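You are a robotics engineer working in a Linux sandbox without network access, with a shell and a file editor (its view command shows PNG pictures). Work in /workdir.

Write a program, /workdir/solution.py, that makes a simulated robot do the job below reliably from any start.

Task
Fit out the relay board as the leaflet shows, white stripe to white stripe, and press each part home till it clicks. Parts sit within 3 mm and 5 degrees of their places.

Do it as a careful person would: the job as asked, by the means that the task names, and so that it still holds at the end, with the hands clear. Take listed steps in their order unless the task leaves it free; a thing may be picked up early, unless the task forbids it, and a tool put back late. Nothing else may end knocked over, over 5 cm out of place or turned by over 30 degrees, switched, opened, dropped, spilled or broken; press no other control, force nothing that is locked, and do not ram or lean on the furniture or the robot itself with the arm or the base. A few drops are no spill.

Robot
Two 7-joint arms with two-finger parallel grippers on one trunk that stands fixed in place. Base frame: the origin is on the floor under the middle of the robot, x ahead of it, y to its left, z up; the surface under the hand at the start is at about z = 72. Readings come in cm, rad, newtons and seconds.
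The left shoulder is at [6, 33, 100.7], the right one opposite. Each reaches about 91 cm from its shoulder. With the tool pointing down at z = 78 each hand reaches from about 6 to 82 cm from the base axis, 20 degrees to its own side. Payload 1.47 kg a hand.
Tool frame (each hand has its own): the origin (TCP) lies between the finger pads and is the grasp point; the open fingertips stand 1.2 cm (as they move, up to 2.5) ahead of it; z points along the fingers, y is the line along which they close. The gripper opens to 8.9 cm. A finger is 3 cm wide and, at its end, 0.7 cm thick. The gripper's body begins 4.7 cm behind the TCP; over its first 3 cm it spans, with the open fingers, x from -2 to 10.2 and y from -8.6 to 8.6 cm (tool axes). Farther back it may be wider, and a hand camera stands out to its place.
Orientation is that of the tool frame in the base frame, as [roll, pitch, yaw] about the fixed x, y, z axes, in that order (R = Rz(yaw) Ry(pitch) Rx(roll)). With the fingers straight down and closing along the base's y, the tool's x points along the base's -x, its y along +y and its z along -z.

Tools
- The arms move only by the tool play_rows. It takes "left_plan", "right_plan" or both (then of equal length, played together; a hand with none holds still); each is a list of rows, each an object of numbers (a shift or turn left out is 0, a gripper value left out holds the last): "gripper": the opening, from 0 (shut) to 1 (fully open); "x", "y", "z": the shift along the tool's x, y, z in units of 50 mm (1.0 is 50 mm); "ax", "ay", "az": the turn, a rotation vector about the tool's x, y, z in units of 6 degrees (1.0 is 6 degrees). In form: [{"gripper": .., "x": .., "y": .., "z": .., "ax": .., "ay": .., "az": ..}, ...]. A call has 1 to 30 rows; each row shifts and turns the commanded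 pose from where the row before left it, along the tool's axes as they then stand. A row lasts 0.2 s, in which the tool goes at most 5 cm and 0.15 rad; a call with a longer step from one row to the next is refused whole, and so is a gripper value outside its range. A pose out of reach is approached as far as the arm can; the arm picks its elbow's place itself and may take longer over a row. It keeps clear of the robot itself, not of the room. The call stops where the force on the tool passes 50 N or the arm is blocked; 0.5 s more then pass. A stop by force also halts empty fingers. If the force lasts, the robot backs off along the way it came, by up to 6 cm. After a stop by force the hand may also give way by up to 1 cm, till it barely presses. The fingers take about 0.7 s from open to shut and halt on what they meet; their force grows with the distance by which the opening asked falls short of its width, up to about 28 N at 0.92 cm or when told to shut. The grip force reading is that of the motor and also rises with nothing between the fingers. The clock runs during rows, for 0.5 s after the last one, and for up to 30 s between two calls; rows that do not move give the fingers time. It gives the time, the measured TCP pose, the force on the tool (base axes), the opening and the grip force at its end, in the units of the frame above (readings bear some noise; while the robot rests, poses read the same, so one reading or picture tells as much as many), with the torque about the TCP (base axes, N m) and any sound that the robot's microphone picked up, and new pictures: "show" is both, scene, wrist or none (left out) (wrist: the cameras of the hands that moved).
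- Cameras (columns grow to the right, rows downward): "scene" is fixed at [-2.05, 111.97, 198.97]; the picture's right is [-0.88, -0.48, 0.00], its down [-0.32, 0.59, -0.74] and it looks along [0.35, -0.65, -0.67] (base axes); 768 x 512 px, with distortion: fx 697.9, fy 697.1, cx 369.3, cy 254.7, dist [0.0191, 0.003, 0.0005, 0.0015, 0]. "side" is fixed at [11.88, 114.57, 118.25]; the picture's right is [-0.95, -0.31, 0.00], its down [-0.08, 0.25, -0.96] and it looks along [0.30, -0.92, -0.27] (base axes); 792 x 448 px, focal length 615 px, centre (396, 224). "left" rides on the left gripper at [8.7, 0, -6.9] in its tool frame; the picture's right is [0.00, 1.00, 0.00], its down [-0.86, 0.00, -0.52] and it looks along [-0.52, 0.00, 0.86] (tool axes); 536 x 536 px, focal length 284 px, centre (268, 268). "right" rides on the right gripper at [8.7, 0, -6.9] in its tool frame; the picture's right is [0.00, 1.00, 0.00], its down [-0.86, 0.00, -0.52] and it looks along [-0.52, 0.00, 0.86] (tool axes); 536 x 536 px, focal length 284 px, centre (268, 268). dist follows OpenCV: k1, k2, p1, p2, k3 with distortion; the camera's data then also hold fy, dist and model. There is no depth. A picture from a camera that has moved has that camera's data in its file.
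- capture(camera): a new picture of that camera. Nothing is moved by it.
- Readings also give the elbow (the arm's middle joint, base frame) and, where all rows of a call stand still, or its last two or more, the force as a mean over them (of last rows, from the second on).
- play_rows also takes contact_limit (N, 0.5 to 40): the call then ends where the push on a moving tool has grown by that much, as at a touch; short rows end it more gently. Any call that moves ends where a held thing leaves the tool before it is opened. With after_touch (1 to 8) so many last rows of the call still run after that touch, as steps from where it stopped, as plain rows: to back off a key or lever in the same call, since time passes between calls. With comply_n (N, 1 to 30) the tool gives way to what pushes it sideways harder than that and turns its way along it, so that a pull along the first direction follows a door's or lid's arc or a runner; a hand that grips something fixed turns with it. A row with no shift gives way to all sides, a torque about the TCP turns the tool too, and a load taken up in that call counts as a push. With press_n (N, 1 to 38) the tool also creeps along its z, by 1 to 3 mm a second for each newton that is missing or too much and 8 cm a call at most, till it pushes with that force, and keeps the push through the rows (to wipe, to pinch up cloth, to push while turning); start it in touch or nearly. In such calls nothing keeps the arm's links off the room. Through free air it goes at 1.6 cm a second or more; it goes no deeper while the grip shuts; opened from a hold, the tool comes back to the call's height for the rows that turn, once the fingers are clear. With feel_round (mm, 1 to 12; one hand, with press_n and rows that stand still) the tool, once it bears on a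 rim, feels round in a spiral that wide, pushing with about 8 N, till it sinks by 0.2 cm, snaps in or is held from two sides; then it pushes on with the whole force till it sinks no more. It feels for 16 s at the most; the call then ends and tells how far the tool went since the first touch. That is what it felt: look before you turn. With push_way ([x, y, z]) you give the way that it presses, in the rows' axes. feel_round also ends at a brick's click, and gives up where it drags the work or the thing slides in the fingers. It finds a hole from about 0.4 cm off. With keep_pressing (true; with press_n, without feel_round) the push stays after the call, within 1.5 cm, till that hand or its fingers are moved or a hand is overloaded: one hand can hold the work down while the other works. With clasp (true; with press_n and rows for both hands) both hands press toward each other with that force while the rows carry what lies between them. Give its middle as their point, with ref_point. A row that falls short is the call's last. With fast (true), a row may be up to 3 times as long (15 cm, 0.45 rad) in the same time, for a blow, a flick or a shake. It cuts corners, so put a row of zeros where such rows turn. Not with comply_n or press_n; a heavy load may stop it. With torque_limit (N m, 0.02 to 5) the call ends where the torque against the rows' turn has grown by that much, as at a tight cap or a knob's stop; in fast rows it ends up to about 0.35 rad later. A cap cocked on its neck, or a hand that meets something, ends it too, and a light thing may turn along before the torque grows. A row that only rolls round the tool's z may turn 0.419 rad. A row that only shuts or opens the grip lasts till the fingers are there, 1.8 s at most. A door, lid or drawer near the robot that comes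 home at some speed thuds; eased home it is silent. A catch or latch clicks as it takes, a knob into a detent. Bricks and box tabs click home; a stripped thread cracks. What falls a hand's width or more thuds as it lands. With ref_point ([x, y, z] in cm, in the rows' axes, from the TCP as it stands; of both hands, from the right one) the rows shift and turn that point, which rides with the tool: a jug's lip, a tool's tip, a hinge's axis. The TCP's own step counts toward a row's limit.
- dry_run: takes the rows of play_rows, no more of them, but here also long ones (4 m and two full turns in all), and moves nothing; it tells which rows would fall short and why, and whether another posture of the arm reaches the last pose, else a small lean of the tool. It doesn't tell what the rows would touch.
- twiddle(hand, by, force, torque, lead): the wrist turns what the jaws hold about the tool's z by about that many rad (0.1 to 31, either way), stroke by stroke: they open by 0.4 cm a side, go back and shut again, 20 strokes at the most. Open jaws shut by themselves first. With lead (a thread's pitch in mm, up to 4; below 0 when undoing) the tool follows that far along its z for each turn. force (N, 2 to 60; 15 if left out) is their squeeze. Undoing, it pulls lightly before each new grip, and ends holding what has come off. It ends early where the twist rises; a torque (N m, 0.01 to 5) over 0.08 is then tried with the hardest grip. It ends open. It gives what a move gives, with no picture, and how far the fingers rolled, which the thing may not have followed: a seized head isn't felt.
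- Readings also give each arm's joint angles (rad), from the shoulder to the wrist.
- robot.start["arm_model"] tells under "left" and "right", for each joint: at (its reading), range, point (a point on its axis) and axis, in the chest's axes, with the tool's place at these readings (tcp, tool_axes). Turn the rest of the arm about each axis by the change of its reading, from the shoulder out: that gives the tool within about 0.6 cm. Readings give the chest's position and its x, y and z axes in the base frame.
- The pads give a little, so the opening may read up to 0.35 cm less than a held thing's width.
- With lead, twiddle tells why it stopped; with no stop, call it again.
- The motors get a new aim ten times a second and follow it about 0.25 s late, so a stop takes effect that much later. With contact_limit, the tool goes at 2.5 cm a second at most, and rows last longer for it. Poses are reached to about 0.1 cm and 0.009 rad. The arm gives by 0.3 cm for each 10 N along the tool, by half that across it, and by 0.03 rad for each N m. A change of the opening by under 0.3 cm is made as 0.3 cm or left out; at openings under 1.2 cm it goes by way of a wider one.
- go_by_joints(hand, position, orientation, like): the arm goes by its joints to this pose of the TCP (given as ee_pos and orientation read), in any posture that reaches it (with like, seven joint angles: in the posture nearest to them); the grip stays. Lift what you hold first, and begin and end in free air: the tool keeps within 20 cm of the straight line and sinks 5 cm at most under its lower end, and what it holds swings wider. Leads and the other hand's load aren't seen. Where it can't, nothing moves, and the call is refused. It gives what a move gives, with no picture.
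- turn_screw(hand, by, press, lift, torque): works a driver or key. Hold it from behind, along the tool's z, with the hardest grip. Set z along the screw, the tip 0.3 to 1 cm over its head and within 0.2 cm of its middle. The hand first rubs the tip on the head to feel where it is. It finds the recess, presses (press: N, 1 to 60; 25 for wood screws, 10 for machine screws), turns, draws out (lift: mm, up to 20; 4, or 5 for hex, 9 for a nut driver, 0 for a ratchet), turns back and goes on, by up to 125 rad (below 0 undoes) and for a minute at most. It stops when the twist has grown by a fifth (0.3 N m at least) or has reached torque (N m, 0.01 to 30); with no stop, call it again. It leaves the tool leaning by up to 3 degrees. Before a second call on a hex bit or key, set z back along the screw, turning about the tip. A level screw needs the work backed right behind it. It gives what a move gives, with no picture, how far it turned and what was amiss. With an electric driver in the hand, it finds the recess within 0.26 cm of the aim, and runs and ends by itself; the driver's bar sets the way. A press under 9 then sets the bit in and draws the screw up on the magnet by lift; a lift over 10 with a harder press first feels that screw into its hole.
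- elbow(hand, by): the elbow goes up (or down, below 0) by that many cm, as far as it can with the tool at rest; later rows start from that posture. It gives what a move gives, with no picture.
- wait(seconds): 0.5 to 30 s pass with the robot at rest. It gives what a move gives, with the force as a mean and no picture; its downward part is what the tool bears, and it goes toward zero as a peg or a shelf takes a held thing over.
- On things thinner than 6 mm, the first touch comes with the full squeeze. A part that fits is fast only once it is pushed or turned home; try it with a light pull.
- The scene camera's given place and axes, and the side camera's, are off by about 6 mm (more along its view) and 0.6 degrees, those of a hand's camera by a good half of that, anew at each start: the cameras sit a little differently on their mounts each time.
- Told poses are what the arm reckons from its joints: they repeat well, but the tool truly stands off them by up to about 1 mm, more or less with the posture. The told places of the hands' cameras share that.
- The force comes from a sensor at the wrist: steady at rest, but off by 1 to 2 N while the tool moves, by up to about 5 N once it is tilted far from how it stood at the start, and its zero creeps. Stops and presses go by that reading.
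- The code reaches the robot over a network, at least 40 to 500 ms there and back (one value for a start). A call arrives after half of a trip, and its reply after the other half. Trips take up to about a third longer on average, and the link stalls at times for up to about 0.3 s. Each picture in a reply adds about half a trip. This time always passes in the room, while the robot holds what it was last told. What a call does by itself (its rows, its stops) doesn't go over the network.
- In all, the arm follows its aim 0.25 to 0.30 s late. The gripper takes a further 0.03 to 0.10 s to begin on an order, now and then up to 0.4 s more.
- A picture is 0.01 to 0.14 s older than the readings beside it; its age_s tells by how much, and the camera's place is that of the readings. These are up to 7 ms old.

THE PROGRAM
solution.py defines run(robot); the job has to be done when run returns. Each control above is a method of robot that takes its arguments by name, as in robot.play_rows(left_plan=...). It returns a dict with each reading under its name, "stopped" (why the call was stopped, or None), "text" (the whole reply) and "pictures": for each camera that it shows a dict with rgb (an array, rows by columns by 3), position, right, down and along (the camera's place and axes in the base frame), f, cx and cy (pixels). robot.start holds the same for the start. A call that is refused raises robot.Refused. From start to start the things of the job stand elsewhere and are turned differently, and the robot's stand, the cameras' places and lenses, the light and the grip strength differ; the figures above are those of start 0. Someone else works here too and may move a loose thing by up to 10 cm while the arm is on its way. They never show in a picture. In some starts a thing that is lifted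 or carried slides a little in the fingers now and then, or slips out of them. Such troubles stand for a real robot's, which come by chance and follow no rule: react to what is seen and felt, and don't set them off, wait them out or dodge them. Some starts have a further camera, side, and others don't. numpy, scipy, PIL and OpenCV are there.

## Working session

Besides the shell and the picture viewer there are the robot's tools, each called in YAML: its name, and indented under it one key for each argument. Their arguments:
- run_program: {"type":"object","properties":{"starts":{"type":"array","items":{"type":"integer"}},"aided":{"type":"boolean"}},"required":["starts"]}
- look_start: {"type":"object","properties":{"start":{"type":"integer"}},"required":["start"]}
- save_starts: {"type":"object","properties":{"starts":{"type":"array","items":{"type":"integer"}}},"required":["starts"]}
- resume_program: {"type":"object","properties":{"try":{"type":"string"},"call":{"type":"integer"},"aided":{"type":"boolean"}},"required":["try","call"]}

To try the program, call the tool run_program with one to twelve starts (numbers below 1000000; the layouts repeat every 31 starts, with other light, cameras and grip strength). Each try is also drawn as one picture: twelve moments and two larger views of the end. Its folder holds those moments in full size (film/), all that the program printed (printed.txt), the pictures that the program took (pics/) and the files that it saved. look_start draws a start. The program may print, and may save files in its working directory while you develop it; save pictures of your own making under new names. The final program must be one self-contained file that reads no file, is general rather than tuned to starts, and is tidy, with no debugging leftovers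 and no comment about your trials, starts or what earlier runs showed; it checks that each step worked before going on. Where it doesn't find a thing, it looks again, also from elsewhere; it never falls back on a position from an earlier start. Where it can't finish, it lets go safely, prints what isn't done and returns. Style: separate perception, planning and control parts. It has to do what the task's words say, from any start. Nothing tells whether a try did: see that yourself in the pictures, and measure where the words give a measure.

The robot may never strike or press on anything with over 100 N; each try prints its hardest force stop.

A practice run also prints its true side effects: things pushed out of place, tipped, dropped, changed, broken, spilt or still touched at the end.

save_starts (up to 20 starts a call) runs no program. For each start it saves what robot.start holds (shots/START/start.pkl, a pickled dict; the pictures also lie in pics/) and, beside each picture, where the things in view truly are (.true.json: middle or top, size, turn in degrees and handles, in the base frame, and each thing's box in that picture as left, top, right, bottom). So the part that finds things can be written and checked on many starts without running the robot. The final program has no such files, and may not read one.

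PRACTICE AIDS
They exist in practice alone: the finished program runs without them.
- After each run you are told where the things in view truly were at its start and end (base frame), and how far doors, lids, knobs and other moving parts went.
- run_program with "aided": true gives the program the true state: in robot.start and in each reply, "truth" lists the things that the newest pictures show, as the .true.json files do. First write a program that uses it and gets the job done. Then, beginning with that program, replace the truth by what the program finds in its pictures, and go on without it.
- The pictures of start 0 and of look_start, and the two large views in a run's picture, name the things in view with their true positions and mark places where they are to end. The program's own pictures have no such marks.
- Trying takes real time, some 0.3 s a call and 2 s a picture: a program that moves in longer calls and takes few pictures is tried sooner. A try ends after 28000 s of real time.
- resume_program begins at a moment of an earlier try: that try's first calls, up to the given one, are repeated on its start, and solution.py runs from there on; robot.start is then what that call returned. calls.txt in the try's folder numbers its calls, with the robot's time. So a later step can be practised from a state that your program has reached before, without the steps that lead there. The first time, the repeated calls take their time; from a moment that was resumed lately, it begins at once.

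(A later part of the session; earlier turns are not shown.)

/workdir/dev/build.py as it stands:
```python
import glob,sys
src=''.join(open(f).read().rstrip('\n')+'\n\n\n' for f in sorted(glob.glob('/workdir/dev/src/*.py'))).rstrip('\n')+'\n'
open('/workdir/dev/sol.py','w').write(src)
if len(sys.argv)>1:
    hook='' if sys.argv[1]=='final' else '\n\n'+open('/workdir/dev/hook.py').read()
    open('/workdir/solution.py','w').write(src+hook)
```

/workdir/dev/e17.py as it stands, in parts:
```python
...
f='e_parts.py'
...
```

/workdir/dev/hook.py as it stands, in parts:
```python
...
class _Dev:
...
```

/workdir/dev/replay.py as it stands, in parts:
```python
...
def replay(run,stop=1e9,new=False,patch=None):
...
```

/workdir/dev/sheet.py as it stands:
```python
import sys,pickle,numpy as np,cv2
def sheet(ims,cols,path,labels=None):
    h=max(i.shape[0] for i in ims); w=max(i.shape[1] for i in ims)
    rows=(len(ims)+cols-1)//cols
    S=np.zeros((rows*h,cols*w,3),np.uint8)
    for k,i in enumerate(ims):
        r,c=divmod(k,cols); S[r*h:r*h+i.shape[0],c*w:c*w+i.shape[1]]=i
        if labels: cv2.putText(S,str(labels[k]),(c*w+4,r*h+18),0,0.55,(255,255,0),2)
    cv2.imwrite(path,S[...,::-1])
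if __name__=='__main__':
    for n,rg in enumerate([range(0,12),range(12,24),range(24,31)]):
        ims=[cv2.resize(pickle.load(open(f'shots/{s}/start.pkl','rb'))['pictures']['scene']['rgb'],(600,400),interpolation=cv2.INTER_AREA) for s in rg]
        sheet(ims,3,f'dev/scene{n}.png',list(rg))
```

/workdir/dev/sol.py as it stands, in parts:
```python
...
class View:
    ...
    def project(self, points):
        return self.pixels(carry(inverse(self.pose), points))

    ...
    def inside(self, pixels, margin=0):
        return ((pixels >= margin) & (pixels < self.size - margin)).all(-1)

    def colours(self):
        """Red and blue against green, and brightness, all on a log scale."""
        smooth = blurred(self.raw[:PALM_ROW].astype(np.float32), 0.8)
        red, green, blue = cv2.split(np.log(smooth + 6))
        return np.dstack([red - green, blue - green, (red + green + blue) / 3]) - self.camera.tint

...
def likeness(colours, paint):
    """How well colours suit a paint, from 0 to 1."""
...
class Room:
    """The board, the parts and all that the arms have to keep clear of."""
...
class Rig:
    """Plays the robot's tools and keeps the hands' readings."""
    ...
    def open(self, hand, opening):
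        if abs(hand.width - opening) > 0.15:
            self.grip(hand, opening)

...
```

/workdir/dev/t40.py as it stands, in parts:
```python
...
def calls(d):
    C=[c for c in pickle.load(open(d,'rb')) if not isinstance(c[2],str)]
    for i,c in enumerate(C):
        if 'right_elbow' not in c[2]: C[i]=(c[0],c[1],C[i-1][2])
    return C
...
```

```bash
cd /workdir/dev; sed -n 60,330p src/e_parts.py
```

```text
    low, step, shape = COLOUR_BINS
    bins = np.clip((colours - low) / step, 0, np.array(shape) - 1).astype(int)
    bins -= bins.min(0)
    counts = np.zeros(bins.max(0) + 1, np.float32)
    np.add.at(counts, tuple(bins.T), 1 / (len(bins) * step.prod()))
    density = ndimage.gaussian_filter(counts, (0.8, 0.8, 1.5), mode="constant")[tuple(bins.T)]
    return 1 / (1 + (density / 15) ** 2)


def part_score(kind, evidences):
    """A function that gives, for poses of a part, the area that it explains in each picture."""
    layers = [np.dstack([e.support(kind.paint), e.support("grey")]) for e in evidences]
    points, normals, paints = kind.skin[:, :3], kind.skin[:, 3:6], kind.skin[:, 6].astype(int)
    below = points[:, 2] < -kind.top - 0.01

    def score(poses):
        total, world = [], carry(poses, points)
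        for evidence, layer in zip(evidences, layers):
            eye = carry(inverse(poses), evidence.view.eye[None])
            rays = unit(eye - points)
            area = np.maximum(0, (rays * normals).sum(-1))
            rise = (-kind.top - points[below, 2:]) / np.maximum(rays[:, below, 2:], 1e-3)
            through = points[below, :2] + rise * rays[:, below, :2]
            area[:, below] *= 2 * (np.abs(through) > kind.half[:2]).any(-1)
            at, in_sight = evidence.read(world)
            total.append((area * in_sight * layer[(*at, paints)]).sum(1))
        return np.array(total)

    return score


def vote(kind, evidences, grid, allowed, count):
    """The likeliest places of a part on a grid of points, from how it looks in several views."""
    total, seen = 0, 1.0
    for evidence in evidences:
        at, in_sight = evidence.read(grid)
        total = total + in_sight * np.maximum(evidence.support(kind.paint)[at], 0)
        seen = seen + in_sight
    share = total / seen
    width = 0.55 * np.sqrt(kind.half[1] * kind.top) / 0.5
    blob = ndimage.gaussian_filter(share, (0, width, width))
    blob -= 0.7 * ndimage.gaussian_filter(share, (0, 3 * width, 3 * width))
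    blob, places = blob * allowed, []
    while len(places) < count and blob.max() > 0.06:
        places.append(grid[np.unravel_index(blob.argmax(), blob.shape)])
        blob[np.linalg.norm(grid[..., :2] - places[-1][:2], axis=-1) < 2.5] = 0
    return places


def visible_outline(kind, pose, view, known):
    outline = kind.outline(carry(inverse(pose), view.eye))
    cover = [box for box in known + view.hands if box.paint != "pcb"]
    return outline[~hidden(carry(pose, outline[:, :3]), view.eye, cover)]


def fit_part(kind, pose, views, known, reaches, leeway=(0.5, 0.5, 0.5, 0.15, 0.15, 0.15)):
    return fit_edges(pose, views, lambda view, pose: visible_outline(kind, pose, view, known),
                     reaches, leeway)


def pad_frame(kind, pose, closing):
    """A frame in a pinched part whose y is square to the two faces that lie on the pads."""
    x, y, _ = closing @ pose[:3, :3]
    roll = np.degrees(np.arctan2(-x, y))
    return turn(Z, roll if kind.round else 90 * np.round(roll / 90))


def settled(kind, pose, tool):
    """The pose that a part takes when the pads of this tool shut on it."""
    closing = tool[:3, 1]
    across = (pose @ pad_frame(kind, pose, closing))[:3, 1]
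    squared = Rotation.align_vectors(closing, across)[0].as_matrix() @ pose[:3, :3]
    return frame(squared, pose[:3, 3] + closing * ((tool - pose)[:3, 3] @ closing))


def fit_pinched(kind, pose, tool, views):
    """Fits a part that lies flat on both pads; one with a narrow rim may rock between them."""
    pads = pad_frame(kind, pose, tool[:3, 1])

    def outline_of(view, pose):
        outline = visible_outline(kind, pose @ inverse(pads), view, [])
        return np.c_[outline[:, :3] @ pads[:3, :3], outline[:, 3:6] @ pads[:3, :3], outline[:, 6]]

    start = frame(settled(kind, pose, tool)[:3, :3], pose[:3, 3]) @ pads
    leeway = [0.3, 0.3, 0.3, 0.03 if kind.rocks else 0.004, 0.03, 0.05 if kind.round else 0.003]
    fit = fit_edges(start, views, outline_of, (2.5, 2, 1.5), leeway)
    return fit._replace(pose=fit.pose @ inverse(pads))


def find_stripe(kind, pose, evidences):
    """The pose turned so that x points to the white stripe, and how plainly the stripe shows.

    That is below zero where a stripe ought to be in sight and isn't there.
    """
    if not len(kind.stripe):
        return pose, 0.0
    poses = pose @ turn(Z, kind.rolls)
    points = carry(poses, kind.stripe[:, :3])
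    normals = kind.stripe[:, 3:] @ np.swapaxes(poses[:, :3, :3], 1, 2)
    whites, weights = [], []
    for evidence in evidences:
        at, in_sight = evidence.read(points)
        facing = (unit(evidence.view.eye - points) * normals).sum(-1)
        weight = in_sight * np.clip(4 * facing - 0.8, 0, 1)
        red, blue, bright = np.moveaxis(evidence.colours[at], -1, 0)
        white = bright - (red + blue) / 3 + np.minimum(np.minimum(red, blue), 0)
        whites.append(white - (white * weight).sum(0) / (weight.sum(0) + 1e-6))
        weights.append(weight)
    white, weight = np.hstack(whites), np.hstack(weights)
    total = weight.sum(1) + 2
    mean = (white * weight).sum(1) / total
    whiteness = mean - 0.6 * np.sqrt(((white - mean[:, None]) ** 2 * weight).sum(1) / total)
    best = whiteness.argmax()
    away = np.abs((kind.rolls - kind.rolls[best] + 180) % 360 - 180) > 45
    lead = whiteness[best] - whiteness[away].max()
    due = 0.4 * min(weight.sum(1).min() / len(kind.stripe), 1)
    return (poses[best] if lead > PLAIN_STRIPE else pose), lead - due


Sighting = namedtuple("Sighting", "pose support convincing merit")
QUARTER_TURNS = frame(Rotation.create_group("O").as_matrix())
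RESTING_TURNS = (turn(Z, np.arange(0, 360, 15))[:, None] @ np.r_[
    turn(Y, 90) @ turn(Z, np.arange(0, 360, 90)), turn(Y, np.array([0, 180]))]).reshape(-1, 4, 4)
NUDGE = np.array([0.3, 0.3, 0.3, 0.1, 0.1, 0.1])
# How far a held part is likely to be from where it is expected, in the base's axes.
SLIDING = np.array([0.08, 0.08, 0.25])
merit = operator.attrgetter("merit")


class Finder:
    """Finds the pose of a part that is near a place in some views."""

    def __init__(self, kind, place, views, known, table, rng):
        self.kind, self.views, self.known, self.table, self.rng = kind, views, known, table, rng
        self.evidences = [Evidence(view, known, table, place) for view in views]
        self.areas = part_score(kind, self.evidences)

    def sunk(self, poses):
        """How far the part would reach into the table."""
        return np.maximum(0, self.table - 0.1 - carry(poses, self.kind.corners)[..., 2].min(-1))

    def score(self, poses):
        return self.areas(poses).mean(0) - 5 * self.sunk(poses)

    def improve(self, guesses, nudges, rounds, size):
        return climb(self.score, guesses, nudges * NUDGE, self.rng, rounds, size)

    def polish(self, pose):
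        """The sighting that results from laying the outline on the edges near a pose."""
        scale = min(view.focal / np.linalg.norm(view.eye - pose[:3, 3]) for view in self.views)
        wide = float(np.clip(round(0.35 * scale), 3, 8))
        pose = fit_part(self.kind, pose, self.views, self.known, (wide, 0.7 * wide)).pose
        for reaches in ((3.5, 2.5), (2, 1.5)):
            pose, stripe = find_stripe(self.kind, pose, self.evidences)
            pose, _, support = fit_part(self.kind, pose, self.views, self.known, reaches)
        fill = self.areas(pose[None])[:, 0] / (4 * self.kind.half[1] * self.kind.top)
        painted = fill.mean() > 0.3
        needed = 0.48 if painted and fill.min() > 0.1 else 0.6 if painted or stripe > 0.45 else 0.75
        doubt = max(0, self.sunk(pose) - 0.3) + 2 * max(0, -stripe)
        convincing = support > needed and doubt < 0.4
        # Shadows look much like a grey part, so that paint counts for less.
        worth = support + fill.mean() * (0.3 if self.kind.paint == "grey" else 1)
        return Sighting(pose, support, convincing, worth - doubt + 0.5 * convincing)

    def near(self, pose):
        """The sighting near a known pose."""
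        found, _ = self.improve(pose[None], 1, 6, 120)
        return max(map(self.polish, (pose, found)), key=merit)

    def anyhow(self, place, *earlier):
        """The sighting near a place, whichever way the part lies; earlier ones take part."""
        guesses = shift(place) @ RESTING_TURNS
        guesses = frame(position=self.rng.normal(size=(len(guesses), 3)) * 0.5) @ guesses
        pose, _ = self.improve(guesses, 2, 5, 120)
        rivals = np.r_[pose @ QUARTER_TURNS, shift(pose[:3, 3]) @ RESTING_TURNS]
        axes = rivals[:, :3, 2]
        sector = np.round(np.arctan2(axes[:, 1], axes[:, 0]) * 4 / np.pi) % 8
        sector = np.where(np.abs(axes[:, 2]) > 0.7, 9 + np.sign(axes[:, 2]), sector)
        firsts = [self.improve(rivals[sector == each], 1, 3, 60) for each in set(sector)]
        firsts.sort(key=lambda found: -found[1])
        finals = [self.improve(found[None], 0.7, 4, 80)[0] for found, _ in firsts[:3]]
        sightings = [*earlier, *map(self.polish, finals)]
        best = max(sightings, key=merit)
        flips = [self.reversed(seen.pose) for seen in sightings if seen.support >= best.support]
        return max(best, *flips, key=merit)

    def reversed(self, pose):
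        """The sighting with the top where a pose has the pins."""
        flips = pose @ turn(X, 180) @ turn(Z, self.kind.rolls)
        tries = 1 if self.kind.round else len(flips)
        return max(map(self.polish, flips[np.argsort(-self.score(flips))[:tries]]), key=merit)

    def slides(self, pose, tool, swing):
        """The poses whose outlines match best, of those that sliding between the pads leads to."""
        moves = ground_grid((-1.8, 1.8), (-1.2, 2.1), 0, 0.12) @ tool[:3, [0, 2, 1]].T
        turned = turn(tool[:3, 1], np.arange(-swing, swing + 1, 5)) @ pose
        turned[:, :3, 3] = pose[:3, 3]
        matched, counted = np.zeros((2, len(turned), *moves.shape[:2]))
        for evidence in self.evidences:
            view, edges = evidence.view, evidence.edges()
            for i, each in enumerate(turned):
                outline = self.kind.outline(carry(inverse(each), view.eye))
                points = carry(each, outline[:, :3])
                ahead = carry(each, outline[:, :3] + 0.01 * outline[:, 3:6])
                run = unit(view.project(ahead) - view.project(points)) @ [1, -1j]
                at, in_sight = evidence.read(points + moves[:, :, None])
                matched[i] += (in_sight * (edges[at] * run ** 2).real).sum(-1)
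                counted[i] += in_sight.sum(-1)
        match = matched / (counted + 20)
        peaks = np.argwhere(match == ndimage.maximum_filter(match, 3))
        highest = peaks[np.argsort(-match[tuple(peaks.T)])[:6]]
        return [shift(moves[j, k]) @ turned[i] for i, j, k in highest]

    def pinched(self, expected, tool):
        """The pose of a part in the fingers of a tool, by the first view above all, or None."""
        kind, views, place = self.kind, self.views, expected[:3, 3]
        # The fewer the views, the more it counts that a pose is as expected.
        habit = 1.0 if len(views) == 1 else 0.25

        def rating(fit):
            tilt, distance = np.linalg.norm((fit.pose - expected)[:3, 2:], axis=0)
            return fit.support - habit * (min(tilt, 0.15) + 0.25 * max(distance - 0.3, 0))

        def fits_of(sighting):
            seen = kind.nearest(sighting.pose, expected)
            askew = Fit(seen, None, sighting.support - 0.15 * habit)
            return [fit_pinched(kind, seen, tool, views), askew]

        starts = [shift(aside * tool[:3, 1] - drop * Z) @ expected
                  for aside in (-0.1, 0.1) for drop in (-0.2, 0, 0.2, 0.4, 0.6)]
        starts += self.slides(settled(kind, expected, tool), tool, 20 if len(views) == 1 else 50)
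        fits = [fit_pinched(kind, start, tool, views) for start in starts]
        fit = max(fits + fits_of(self.near(expected)), key=rating)
        if fit.support < 0.5:
            rivals = fits_of(self.anyhow(place)) + fits_of(self.reversed(fit.pose))
            fit = max([fit] + rivals, key=rating)
        starts = [find_stripe(kind, fit.pose, self.evidences)[0]]
        if kind.round:
            starts += list(fit.pose @ turn(Z, np.array([-18, -12, -6, 6, 12, 18])))
        fit = max([fit] + [fit_pinched(kind, start, tool, views) for start in starts], key=rating)
        if fit.support < 0.35:
            return None
        if len(views) > 1:
            return fit_part(kind, fit.pose, views[:1], [], (2, 1.5), [0.05] * 3 + [0.003] * 3).pose
        return frame(fit.pose[:3, :3], views[0].ranged(fit.pose[:3, 3], place, SLIDING))


def best_views(views, place, known, count):
    """Near views, from different sides, in which nothing known hides a place."""
    around = place + np.r_[np.eye(3), -np.eye(3)[:2]]
    worth, chosen = np.zeros(len(views)), []
    for i, view in enumerate(views):
        in_sight = ~hidden(around, view.eye, known + view.hands)
        in_sight &= view.inside(view.project(around), 8)
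        worth[i] = in_sight.mean() ** 3 / np.linalg.norm(view.eye - place)
    rays = unit(np.array([view.eye for view in views]) - place)
    while len(chosen) < count and worth.max() > 0.002:
        chosen.append(worth.argmax())
        worth *= np.minimum(1, np.linalg.norm(rays - rays[chosen[-1]], axis=1) / 0.6)
    return [views[i] for i in chosen]
```

```bash
cd /workdir/dev; cat pics.py; cat replay.py; ls ../runs/030_start12418 ../runs/030_start12418/pics | head -30; cat src/c_vision.py
```

```text
import sys,glob,cv2,pickle,functools,numpy as np
sys.path.insert(0,'/workdir/dev')
from sheet import sheet
"""pics.py RUN:call[:x,y,r] ..."""
@functools.cache
def calls(r): return [c for c in pickle.load(open('/workdir/runs/%s/calls.pkl'%r,'rb')) if not isinstance(c[2],str)]
ims=[];lab=[]
for a in sys.argv[1:]:
    p=a.split(':');im=cv2.imdecode(list(calls(p[0])[int(p[1])][2]['pictures'].values())[0]['rgb'],1)
    if len(p)>2:
        x,y,r=map(int,p[2].split(','));im=im[max(0,y-r):y+r,max(0,x-r):x+r]
    im=cv2.resize(im,(400,400),interpolation=cv2.INTER_CUBIC);ims.append((255*(im/255.)**.75).astype(np.uint8));lab.append(p[0][4:]+':'+p[1])
sheet(ims,min(3,len(ims)),'/workdir/dev/a.png',lab)
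"""replay(run, stop): re-executes a run's program on its recorded replies; returns (module, frames)."""
import pickle,sys,types,os,glob,cv2,numpy as np
class Stop(BaseException): pass
RUN=[None]
def start_of(C):
    import json
    st=dict(C[0][2])
    if 'pictures' in st: st['pictures']={c:dict(p,rgb=cv2.imdecode(p['rgb'],1)) for c,p in st['pictures'].items()}
    else: st['pictures']=pickle.load(open('/workdir/shots/%s/start.pkl'%RUN[0].split('start')[1],'rb'))['pictures']
    return st
class Fake:
    class Refused(Exception): pass
    def __init__(s,C,stop): s.C=C;s.i=1;s.n=0;s.stop=stop;s.start=start_of(C)
    def __getattr__(s,name):
        def call(**kw):
            if s.n>=s.stop or s.i>=len(s.C): raise Stop
            n,k,r=s.C[s.i];s.i+=1
            if n!=name: print('DIVERGED at',s.n,n,name);raise Stop
            if isinstance(r,str): raise s.Refused(r)
            s.n+=1
            if r.get('pictures'): r=dict(r,pictures={c:dict(p,rgb=cv2.imdecode(p['rgb'],1)) for c,p in r['pictures'].items()})
            return r
        return call
def replay(run,stop=1e9,new=False,patch=None):
    d='/workdir/runs/'+run;RUN[0]=run
    C=pickle.load(open(d+'/calls.pkl','rb'))
    src=open('/workdir/dev/sol.py').read()+open('/workdir/dev/hook.py').read() if new else open(d+'/solution.py').read()
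    m=types.ModuleType('m');sys.modules['m']=m;exec(compile(src,'m','exec'),m.__dict__)
    if patch: patch(m)
    os.makedirs('/tmp/rp',exist_ok=True);cwd=os.getcwd();os.chdir('/tmp/rp');frames={}
    try: m.run(Fake(C,stop),False)
    except Stop:
        tb=sys.exc_info()[2]
        while tb: frames[tb.tb_frame.f_code.co_name]=dict(tb.tb_frame.f_locals);tb=tb.tb_next
    os.chdir(cwd)
    return m,frames
def upgrade(m,job,*extra):
    """Swaps in the current source for the replayed objects."""
    import subprocess;subprocess.run([sys.executable,'/workdir/dev/build.py'])
    old=m.KINDS;dev=m._Dev
    exec(compile(open('/workdir/dev/sol.py').read(),'m','exec'),m.__dict__)
    for o in (job,job.room,job.planner,job.rig,*job.hands,*[h.arm for h in job.hands],*job.room.parts,*extra): o.__class__=getattr(m,type(o).__name__)
    for p in job.room.parts: p.kind=m.KINDS[p.kind.name]
    job.other=job.planner.other
../runs/030_start12418:
calls.pkl
calls.txt
film
film.png
fits0.jpg
fits1.jpg
fits2.jpg
fits3.jpg
fits4.jpg
log.txt
pics
printed.txt
solution.py

../runs/030_start12418/pics:
000_left.json
000_left.png
000_right.json
000_right.png
000_scene.json
000_scene.png
000_side.json
000_side.png
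004_left.json
004_left.png
006_left.json
006_left.png
009_left.json
009_left.png
# ======================================================================================
# Perception: pictures and edge fitting
# ======================================================================================

# From this row down, a wrist picture shows the hand's own body.
PALM_ROW = 450
# The distance of a held part, judged by its size, comes out a little long and is this uncertain.
RANGE_BIAS, RANGE_DOUBT = 0.08, 0.09
# A paint's direction among the tints (red against green, blue against green), and its depth.
PAINTS = {"red": ((0.99, -0.15), 0.45, 9), "blue": ((-0.62, 0.78), 0.22, 9),
          "yellow": ((0.15, -0.99), 0.48, 9), "green": ((-0.84, -0.54), 0.22, 9),
          "brown": ((0.74, -0.67), 0.09, 0.55)}


class Camera:
    """A wrist camera: the correction of its told place, and the tint it gives to grey things."""

    def __init__(self):
        self.mount = np.eye(4)
        self.tint = np.zeros(3, np.float32)


class View:
    """One wrist picture, with the hands as they stood when it was taken."""

    def __init__(self, hand, camera, picture, tools, widths):
        self.hand, self.camera, self.raw, self.tool = hand, camera, picture["rgb"], tools[hand]
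        axes = np.c_[picture["right"], picture["down"], picture["along"]]
        self.told = frame(Rotation.from_matrix(axes).as_matrix(), picture["position"])
        self.focal = picture["f"]
        self.centre = np.array([picture["cx"], picture["cy"]]) - 0.5
        self.size = np.array([self.raw.shape[1], PALM_ROW])
        self.hands = placed(tools[hand], finger_boxes(widths[hand]))
        self.hands += placed(tools[OTHER[hand]], hand_boxes(widths[OTHER[hand]]))

    @property
    def pose(self):
        return self.told @ self.camera.mount

    @property
    def eye(self):
        return self.pose[:3, 3]

    def pixels(self, seen):
        """Where points given in the camera's frame fall in the picture."""
        return self.centre + self.focal * seen[..., :2] / np.maximum(seen[..., 2:], 0.3)

    def project(self, points):
        return self.pixels(carry(inverse(self.pose), points))

    def at_depth(self, seen, expected):
        """A seen point, slid along its ray to the distance of an expected one."""
        ray = unit(seen - self.eye)
        return seen + ray * ((expected - seen) @ ray)

    def ranged(self, seen, expected, doubts):
        """The likeliest point on a seen one's ray, given where it is expected and how surely."""
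        ray = unit(seen - self.eye)
        pull, seen = ray / doubts ** 2, seen - RANGE_BIAS * ray
        if np.linalg.norm(np.cross(expected - seen, ray)) > 0.5:
            return seen
        return seen + ray * (pull @ (expected - seen)) / (pull @ ray + RANGE_DOUBT ** -2)

    def inside(self, pixels, margin=0):
        return ((pixels >= margin) & (pixels < self.size - margin)).all(-1)

    def colours(self):
        """Red and blue against green, and brightness, all on a log scale."""
        smooth = blurred(self.raw[:PALM_ROW].astype(np.float32), 0.8)
        red, green, blue = cv2.split(np.log(smooth + 6))
        return np.dstack([red - green, blue - green, (red + green + blue) / 3]) - self.camera.tint

    def silhouette(self, boxes, grow=0.0):
        """Mask of the pixels that the boxes cover."""
        canvas = np.zeros(self.size[::-1], np.uint8)
        for box in placed(inverse(self.pose), boxes, grow):
            seen = box_skin(box, 6.0)
            corners = self.pixels(seen[seen[:, 2] > 0.5])
            if len(corners) > 2:
                hull = cv2.convexHull(np.clip(corners * 8, -3e4, 3e4).astype(np.int32))
                cv2.fillConvexPoly(canvas, hull, 1, shift=3)
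        return canvas > 0


def blurred(image, width):
    return cv2.GaussianBlur(image, (0, 0), width)


def lookup(image, pixels, smooth=cv2.INTER_LINEAR):
    """An image's values at the given pixels; zero outside."""
    flat = pixels.reshape(len(pixels), -1, 2).astype(np.float32)
    return cv2.remap(image, flat, None, smooth).reshape(pixels.shape[:-1] + image.shape[2:])


def likeness(colours, paint):
    """How well colours suit a paint, from 0 to 1."""
    red, blue = colours[..., 0], colours[..., 1]
    if paint == "grey":
        return np.clip((0.27 - np.hypot(red, blue)) / 0.13, 0, 1)
    (a, b), least, most = PAINTS[paint]
    depth, aside = a * red + b * blue, np.abs(a * blue - b * red)
    margin = np.min([depth - least, most - depth, 0.07 + 0.35 * depth - aside], 0)
    return np.clip(0.5 + margin / 0.1, 0, 1)


def find_edges(view, pixels, along, sign, reach):
    """Offset and strength of the best edge across each given bit of outline."""
    across = np.c_[along[:, 1], -along[:, 0]]
    steps = np.arange(-reach - 1.5, reach + 1.51, 0.25)
    line = pixels[:, None] + steps[:, None] * across[:, None]
    image = view.raw.astype(np.float32)
    profile = sum(lookup(image, line + k * along[:, None], cv2.INTER_CUBIC) for k in (-1, 0, 1)) / 3
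    slope = 4 * ndimage.gaussian_filter1d(profile, 2.5, axis=1, order=1)
    height = np.where(sign[:, None] == 0, np.linalg.norm(slope, axis=2),
                      np.maximum(0, slope.sum(2) / 1.73 * sign[:, None]))
    middle, steps = height[:, 1:-1], steps[1:-1]
    peak = (middle > height[:, :-2]) & (middle >= height[:, 2:]) & (np.abs(steps) <= reach)
    merit = np.where(peak, np.sqrt(middle) * np.exp(-(steps / reach) ** 2), 0)
    best, rows = merit.argmax(1), np.arange(len(pixels))
    a, b, c = (height[rows, best + k] for k in range(3))
    offset = steps[best] + 0.125 * (a - c) / np.minimum(a - 2 * b + c, -1e-6)
    contrast = b / (3.0 + 0.04 * profile[rows, best + 1].mean(1))
    return across, offset, np.where(merit.max(1) > 0, np.clip(contrast - 0.5, 0, 1), 0)


def edge_equations(view, pose, outline, reach):
    """For each bit of outline in view: its change with the pose, its offset and its weight."""
    seen_from = inverse(view.pose) @ pose
    seen = carry(seen_from, outline[:, :3])
    pixels = view.pixels(seen)
    along = view.pixels(seen + 0.01 * outline[:, 3:6] @ seen_from[:3, :3].T) - pixels
    usable = view.inside(pixels, reach + 3) & (seen[:, 2] > 2)
    usable &= np.linalg.norm(along, axis=1) * seen[:, 2] > 0.002 * view.focal
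    if not usable.any():
        return np.zeros((0, 6)), np.zeros((0, 2)), np.zeros(0), np.zeros(0)
    outline, seen, pixels, along = (each[usable] for each in (outline, seen, pixels, unit(along)))
    across, offset, weight = find_edges(view, pixels, along, outline[:, 6], reach)
    ray = np.c_[across, -(across * seen[:, :2]).sum(1) / seen[:, 2]] * view.focal / seen[:, 2:]
    push = ray @ seen_from[:3, :3]
    change = np.c_[push, np.cross(outline[:, :3], push)]
    return change, across * view.focal / seen[:, 2:], offset, weight


Fit = namedtuple("Fit", "pose information support")


def fit_edges(pose, views, outline_of, reaches, leeway, play=0.04):
    """Moves a model till its outline lies on the pictures' edges.

    outline_of(view, pose) gives the bits in sight. leeway is how far the pose may be off, as six
    numbers; play is how far each picture's told place may be. support is the share of the
    outline that ends on an edge.
    """
    start, slips = pose, np.zeros(2 * len(views))
    prior = 1 / np.r_[leeway, np.full(len(slips), play if len(views) > 1 else 1e-4)] ** 2
    for reach in reaches:
        blocks = []
        for i, view in enumerate(views):
            outline = outline_of(view, pose)
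            change, slide, offset, weight = edge_equations(view, pose, outline, reach)
            spread = np.zeros((len(offset), len(slips)))
            spread[:, 2 * i:2 * i + 2] = slide
            blocks.append(np.c_[change, spread, offset, weight])
        table = np.concatenate(blocks)
        change, offset, weight = table[:, :-2], table[:, -2], table[:, -1]
        gone = np.r_[untwist(inverse(start) @ pose), np.zeros(len(slips))]
        step = np.r_[np.zeros(6), slips]
        for scale in np.geomspace(reach, max(0.4, reach / 4), 4):
            trust = weight / (1 + ((offset - change @ step) / scale) ** 2) ** 2 / 0.7 ** 2
            information = change.T @ (change * trust[:, None]) + np.diag(prior)
            step = np.linalg.solve(information, change.T @ (trust * offset) - prior * gone)
        pose, slips = pose @ twist(step[:6]), step[6:]
    hits = weight * np.exp(-((offset - change @ step) / 0.9) ** 2)
    return Fit(pose, information[:6, :6], hits.sum() / max(len(hits), 20))
```

```bash
cd /workdir/dev; python pics.py 030_start12418:367 030_start12418:369 030_start12418:379 030_start12418:400 030_start12418:402 030_start12418:393
```

```text
(no output)
```

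View /workdir/dev/a.png

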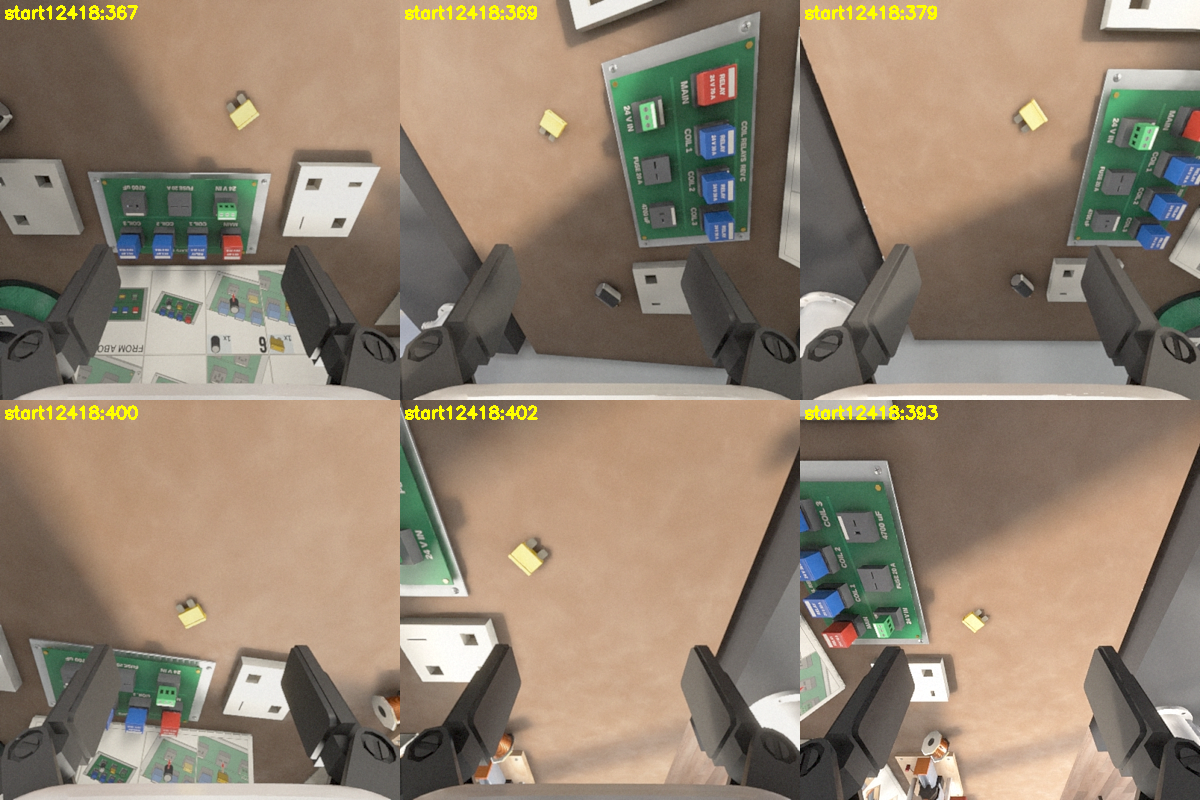

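```bash
cd /workdir/dev; cat > t46.py <<'E'
import sys,pickle,numpy as np,cv2
from replay import *
m,fr=replay('030_start12418',423)
job=[f['self'] for f in fr.values() if 'self' in f and type(f['self']).__name__=='Job'][0]
views=fr['search']['views']
P=np.array([45.3,6.45,72.9])
for v in views:
    p=v.project(P)
    if not v.inside(p,12): continue
    c=v.colours();x,y=p.round().astype(int)
    r=int(v.focal/np.linalg.norm(v.eye-P)*0.5)
    w=c[y-r:y+r+1,x-r:x+r+1].reshape(-1,3);raw=v.raw[y-r:y+r+1,x-r:x+r+1].reshape(-1,3)
    R=6*r;t=c[max(0,y-R):y+R,max(0,x-R):x+R].reshape(-1,3)
    print(v.hand,np.median(w,0),np.median(raw,0),'like %.2f'%m.likeness(w,'yellow').mean(),'table',np.median(t,0),'tint',v.camera.tint)
E
python t46.py 2>&1 | tail -20; cat src/d_room.py
```

```text
MAIN: chaos drop at [62.  4. 85.]
COIL 1: chaos drop at [55. -2. 85.]
COIL 1: chaos drop at [63.  0. 85.]
24 V IN: chaos drop at [52.  2. 83.]
FUSE: chaos drop at [51.  1. 85.]
left [ 0.03 -0.44  5.25] [221. 212. 133.] like 0.12 table [ 0.17 -0.3   4.86] tint [ 0.01 -0.01  0.  ]
left [ 0.03 -0.44  5.32] [239. 230. 144.] like 0.19 table [ 0.21 -0.29  4.96] tint [ 0.01 -0.01  0.  ]
left [ 0.03 -0.42  5.3 ] [234. 224. 142.] like 0.11 table [ 0.22 -0.23  4.95] tint [ 0.01 -0.01  0.  ]
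left [ 0.03 -0.44  5.25] [221. 212. 134.] like 0.11 table [ 0.16 -0.36  4.81] tint [ 0.01 -0.01  0.  ]
left [ 0.03 -0.45  5.35] [246. 235. 146.] like 0.23 table [ 0.07 -0.44  5.21] tint [ 0.01 -0.01  0.  ]
left [ 0.02 -0.41  5.38] [249. 240. 156.] like 0.13 table [ 0.19 -0.31  4.94] tint [ 0.01 -0.01  0.  ]
left [ 0.03 -0.43  5.28] [227. 218. 138.] like 0.16 table [ 0.08 -0.39  4.99] tint [ 0.01 -0.01  0.  ]
right [-0.01 -0.31  5.45] [255. 251. 181.] like 0.00 table [ 0.24 -0.26  5.05] tint [ 0.02 -0.01  0.  ]
right [-0.02 -0.17  5.5 ] [255. 255. 211.] like 0.00 table [ 0.22 -0.24  5.08] tint [ 0.02 -0.01  0.  ]
left [ 0.02 -0.41  5.32] [236. 227. 147.] like 0.00 table [ 0.21 -0.23  4.94] tint [ 0.01 -0.01  0.  ]
left [ 0.03 -0.44  5.35] [247. 237. 149.] like 0.19 table [ 0.22 -0.24  4.99] tint [ 0.01 -0.01  0.  ]
left [ 0.11 -1.03  5.07] [240. 210.  70.] like 1.00 table [ 0.14 -0.61  4.98] tint [ 0.01 -0.01  0.  ]
left [ 0.03 -0.44  5.32] [239. 229. 143.] like 0.30 table [ 0.14 -0.34  5.03] tint [ 0.01 -0.01  0.  ]
# ======================================================================================
# Perception: the board, the cameras' true places and the rest of the table
# ======================================================================================


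def pattern_score(views, pattern, blur):
    """A function that tells how well poses of a pattern match the views, up to about 1.

    A pattern has rows of a point, how green it is and how much brighter than its surroundings.
    """
    cues = []
    for view in views:
        red, blue, bright = cv2.split(view.colours())
        is_open = np.float32(~view.silhouette(view.hands, 0.15))
        green = np.clip(8 * np.minimum(-red - 0.11, 0.05 - blue), -1, 1)
        around = blurred(bright * is_open, 4 * blur) / (blurred(is_open, 4 * blur) + 1e-3)
        brighter = np.clip(2 * (bright - around), -1, 1)
        cues.append(blurred(np.dstack([green * is_open, brighter * is_open]), blur))

    def score(poses):
        points = carry(poses, pattern[:, :3])
        seen = sum(lookup(cue, view.project(points)) for view, cue in zip(views, cues))
        return (seen * pattern[:, 3:]).sum((1, 2)) / np.abs(pattern[:, 3:]).sum() / len(views)

    return score


def board_pattern():
    """The green board with its grey sockets and their white stripes."""
    flat = ground_grid((-9.0, 9.6), (-13.5, 13.6), PCB_LEVEL, 0.9).reshape(-1, 3)
    off_socket = np.min([box_distance(b, flat) for b in BOARD[2:]], 0) > 0.6
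    on_pcb = box_distance(BOARD[1], flat) < 0.01
    rows = [np.c_[flat, 2.0 * on_pcb - 1, 0 * on_pcb][off_socket]]
    for name, (x, y) in SOCKETS.items():
        for dx, dy in itertools.product((-1.446, -0.7, 0.6, 1.446), (-1.1, -0.4, 0.4, 1.1)):
            bright = 2 * np.sign(dx) if abs(dx) > 1 and name != "FUSE" else 0
            rows.append([[x + dx, y + dy, 0, -2, bright]])
    return np.concatenate(rows)


def rim_pattern(inside, outside):
    """The pattern of a bright thing on the table, from points in and round its outline."""
    return np.concatenate([np.c_[points, np.tile([0, sign / len(points)], (len(points), 1))]
                           for points, sign in ((inside, 1), (outside, -1))])


def fit_board(view, pose, reaches, cover=()):
    """The board's pose as one picture shows it; cover lists boxes that may stand in the way."""
    def outline_of(view, pose):
        boxes = placed(pose, BOARD[2:], -0.02) + placed(np.eye(4), view.hands + list(cover), 0.15)
        return BOARD_OUTLINE[~hidden(carry(pose, BOARD_OUTLINE[:, :3]), view.eye, boxes)]

    return fit_edges(pose, [view], outline_of, reaches, [1, 1, 1, 0.02, 0.02, 0.05])


def sight_board(view, guesses, spread, rng):
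    """The fit of the board near the best of the guesses, or None."""
    score = pattern_score([view], board_pattern(), 1.5)
    pose, match = max((climb(score, guess[None], spread, rng) for guess in guesses),
                      key=lambda found: found[1])
    fit = fit_board(view, pose, (4, 3, 2, 1.5))
    return fit if match > 0.25 and fit.support > 0.5 else None


def find_board(view, rng):
    """The board's pose from one picture, or None."""
    grid = ground_grid(*WORK_AREA, TABLE_GUESS + SOCKET_HEIGHT + PCB_LEVEL, 0.5)
    green = likeness(view.colours(), "green")
    share = ndimage.uniform_filter(lookup(green, view.project(grid)), 32)
    for _ in range(3):
        x, y, _ = grid[np.unravel_index(share.argmax(), share.shape)]
        guesses = shift(x, y, TABLE_GUESS + SOCKET_HEIGHT) @ turn(Z, np.arange(0, 360, 90))
        fit = sight_board(view, guesses, [1.5, 2.5, 0.2, 0, 0, 0.25], rng)
        if fit:
            return fit.pose
        share[np.hypot(grid[..., 0] - x, grid[..., 1] - y) < 12] = 0
    return None


def sight_fingers(views):
    """The fit of a hand's open fingers in the mean of its pictures, which blurs all else."""
    mean = copy.copy(views[0])
    mean.raw = np.mean([view.raw for view in views], 0)
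    leeway = [1, 1, 1, 0.03, 0.03, 0.03]
    return fit_edges(mean.tool, [mean], lambda view, pose: pad_outline(), (7, 4, 2), leeway)


def calibrate(views, board, rng):
    """Sets the cameras' mounts and tints from their views of the board; returns its pose."""
    sightings, cameras = [], {view.hand: view.camera for view in views}

    def note(view, fit, truly):
        seen = inverse(view.pose) @ fit.pose
        lever = np.eye(6)
        lever[:3, 3:] = np.cross(np.eye(3), inverse(seen)[:3, 3])
        arm_error = lever @ np.diag([0.04] * 3 + [0.001] * 3) ** 2 @ lever.T
        weight = np.linalg.cholesky(np.linalg.inv(np.linalg.inv(fit.information) + arm_error)).T
        sightings.append((view, seen, weight, truly))

    def unpack(x):
        mounts = dict(zip(cameras, twist(x[4:].reshape(-1, 6))))
        return shift(x[:3]) @ turn(Z, np.degrees(x[3])), mounts

    def misfit(x):
        board, mounts = unpack(x)
        rows = [weight @ untwist(inverse(view.told @ mounts[view.hand] @ seen) @ truly(board))
                for view, seen, weight, truly in sightings]
        play = x[4:].reshape(-1, 6) / ([0.4] * 3 + [0.007] * 3)
        return np.r_[np.ravel(rows), play.ravel(), (x[2] - SOCKET_HEIGHT - TABLE_GUESS) / 0.04]

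    for hand, camera in cameras.items():
        own, greys = [view for view in views if view.hand == hand], []
        fingers = sight_fingers(own)
        if fingers.support > 0.7:
            note(own[0], fingers, lambda board, tool=own[0].tool: tool)
        for view in own:
            fit = sight_board(view, [board], [0.5, 0.5, 0.3, 0, 0, 0.01], rng)
            if fit:
                note(view, fit, lambda board: board)
                tops = view.project(carry(fit.pose, GREY_SPOTS))
                greys += list(lookup(view.colours(), tops[None])[0, view.inside(tops, 3)])
        if greys:
            camera.tint = camera.tint + np.float32(np.median(greys, 0) * [1, 1, 0])
    start = np.r_[untwist(board)[[0, 1, 2, 5]], np.zeros(6 * len(cameras))]
    board, mounts = unpack(least_squares(misfit, start, loss="soft_l1", f_scale=2).x)
    for hand, camera in cameras.items():
        camera.mount = mounts[hand]
    return board


def find_leaflet(views, board, rng):
    """The pose of the leaflet that stands behind the board."""
    def border(grow):
        foot = [(-min(grow, 0), y, 0) for y in np.linspace(-19, 19, 14)]
        sides = [(0, side * (21 + grow), z) for side in (1, -1) for z in np.linspace(1.5, 9, 7)]
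        points = carry(LEAFLET_SLOPE, np.array([(0, y, x) for x, y, _ in foot] + sides))
        points[:len(foot), 0] -= max(grow, 0)
        return points

    score = pattern_score(views, rim_pattern(border(-0.6), border(0.8)), 2.0)
    places = ground_grid((9, 24), (-18, 18), -SOCKET_HEIGHT, 1.0).reshape(-1, 3)
    guesses = board @ frame(position=places)
    return climb(score, guesses, [0.8, 2, 0, 0, 0, 0.06], rng)[0]


def find_holders(views, board, rng):
    """The poses of the white blocks on both sides of the board."""
    x, y, top = HOLDER.half * [1, 1, 2]
    inside = rectangle((0.7 - x, x - 0.7), (0.7 - y, y - 0.7), top, 1.5)[:, :3]
    outside = rectangle((-x - 1.3, x + 1.3), (-y - 1.3, y + 1.3), 0.5, 1.5)[:, :3]
    score = pattern_score(views, rim_pattern(inside, outside), 3.0)
    outline = rectangle((-x, x), (-y, y), top, 0.7)
    outline = np.c_[outline, np.ones(len(outline))]

    def outline_of(view, pose):
        return outline[~hidden(carry(pose, outline[:, :3]), view.eye, view.hands)]

    holders = []
    for across in ((16, 34), (-34, -16)):
        places = ground_grid((-14, 6), across, -SOCKET_HEIGHT, 1.5).reshape(-1, 3)
        guesses = board @ frame(position=places)
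        pose, _ = climb(score, guesses, [1, 1, 0, 0, 0, 0.15], rng)
        fit = fit_edges(pose, views, outline_of, (6, 3, 2), [1, 1, 1e-3, 1e-4, 1e-4, 0.1])
        if fit.support > 0.4:
            holders.append(fit.pose)
    return holders
```

```bash
cd /workdir/dev; df -h /workdir /tmp | cat; ls ../runs | awk -F_ '{print $1}' | uniq -c; ls rooms | head -3; du -sh rooms ../runs; ls ../shots | wc -l; head -c 1500 t44.py; grep -l "find_parts" t*.py
```

```text
Filesystem      Size  Used Avail Use% Mounted on
/dev/vda        252G   13G   70G  15% /
/dev/vda        252G   13G   70G  15% /
      1 002
      1 004
      1 005
      1 006
      1 007
     12 008
      1 009
      1 010
      1 011
      1 012
      1 013
      1 014
      1 015
      4 016
      4 017
      2 018
      6 019
      6 020
      8 021
     12 022
      6 023
      8 024
      8 025
      8 026
      6 027
      6 028
      8 029
      5 030
00.pkl
01.pkl
02.pkl
19M	rooms
8.0G	../runs
31
"""t44.py SRC : plans every part in every cached room"""
import pickle,glob,sys,types,time,numpy as np
np.set_printoptions(precision=1,suppress=True,linewidth=200)
m=types.ModuleType('m');sys.modules['m']=m
exec(''.join(open(f).read()+'\n' for f in sorted(glob.glob(sys.argv[1]+'/*.py'))),m.__dict__)
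new=hasattr(m.Arm,'follow');res={}
for f in sorted(glob.glob('rooms/*.pkl')):
    R=pickle.load(open(f,'rb'));room=m.Room(np.random.default_rng(0));hands={h:m.Hand(h,R['start']) for h in m.HANDS}
    P=m.Planner(room,hands);room.set_board(R['board']);room.fixtures=[m.Box(*b) for b in R['fixtures']];room.clutter=[m.Box(*b) for b in R['clutter']]
    room.unexplored=[];room.bare,room.seen=R['bare'],R['seen'];room.wall=round(R['board'][1,3])-48+(1.5 if new else 0)
    room.parts=[m.Part(m.KINDS[k],p) for k,p in R['parts']]
    for h in hands.values(): g=P.rests[h];h.tool=h.aim=g.tool;h.joints=g.joints
    out=[];t=time.time()
    for name,socket in m.LEAFLET_ORDER:
        L=room.loose(m.KINDS[name])
        if not L: continue
        part=L[0];ins=P.insertions(part,socket);p=next(P.picks(part,ins),None)
        out.append('%s%s%02.0f/%.1f'%(p.purpose[0],p.hand.name[0].upper(),m.slant(p.goal.tool),p.goal.cost) if p else 'NONE')
        room.note_seated(part,socket)
    print(f[6:8],*out,'restgap %.1f'%P.arm_gap(hands['right'],hands['right'].joints),'%.0fs'%(time.time()-t),flush=True)
t11.py
t26.py
t37.py
t43.py
```

```bash
cd /workdir/dev; mkdir -p surveys; cat > t47.py <<'E'
"""t47.py k n: caches the surveys of the recorded runs (current source, recorded pictures)."""
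import sys,glob,os,pickle,time,numpy as np
from replay import *
k,n=map(int,sys.argv[1:3])
runs=sorted(os.path.basename(d) for d in glob.glob('/workdir/runs/0[23]*') if os.path.exists(d+'/calls.pkl'))
for run in runs[k::n]:
    if os.path.exists('surveys/%s.pkl'%run): continue
    got={}
    def patch(m):
        pic=m.Rig.picture
        def p(self,hand,reply=None):
            v=pic(self,hand,reply);v.call=0 if reply else m._Dev.n;return v
        m.Rig.picture=p
        def fp(self,views):
            got.update(room=self,views=views);raise Stop
        m.Room.find_parts=fp
    t=time.time()
    try: m,fr=replay(run,80,patch=patch)
    except Exception as e: print(run,'ERR',e);continue
    if not got: print(run,'none');continue
    r,V=got['room'],got['views']
    pickle.dump(dict(calls=[v.call for v in V],cams={v.hand:(v.camera.mount,v.camera.tint) for v in V},board=r.board,fixtures=[tuple(b) for b in r.fixtures]),open('surveys/%s.pkl'%run,'wb'))
    print(run,len(V),'%.0f'%(time.time()-t),flush=True)
E
export OMP_NUM_THREADS=1 OPENBLAS_NUM_THREADS=1; (python t47.py 0 2 > /tmp/s0.txt 2>&1 &  python t47.py 1 2 > /tmp/s1.txt 2>&1; wait); tail -3 /tmp/s0.txt /tmp/s1.txt; ls surveys | wc -l; grep -h "ERR\|none\|DIVERGED" /tmp/s?.txt
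```

```text
78tail: option used in invalid context -- 3
```

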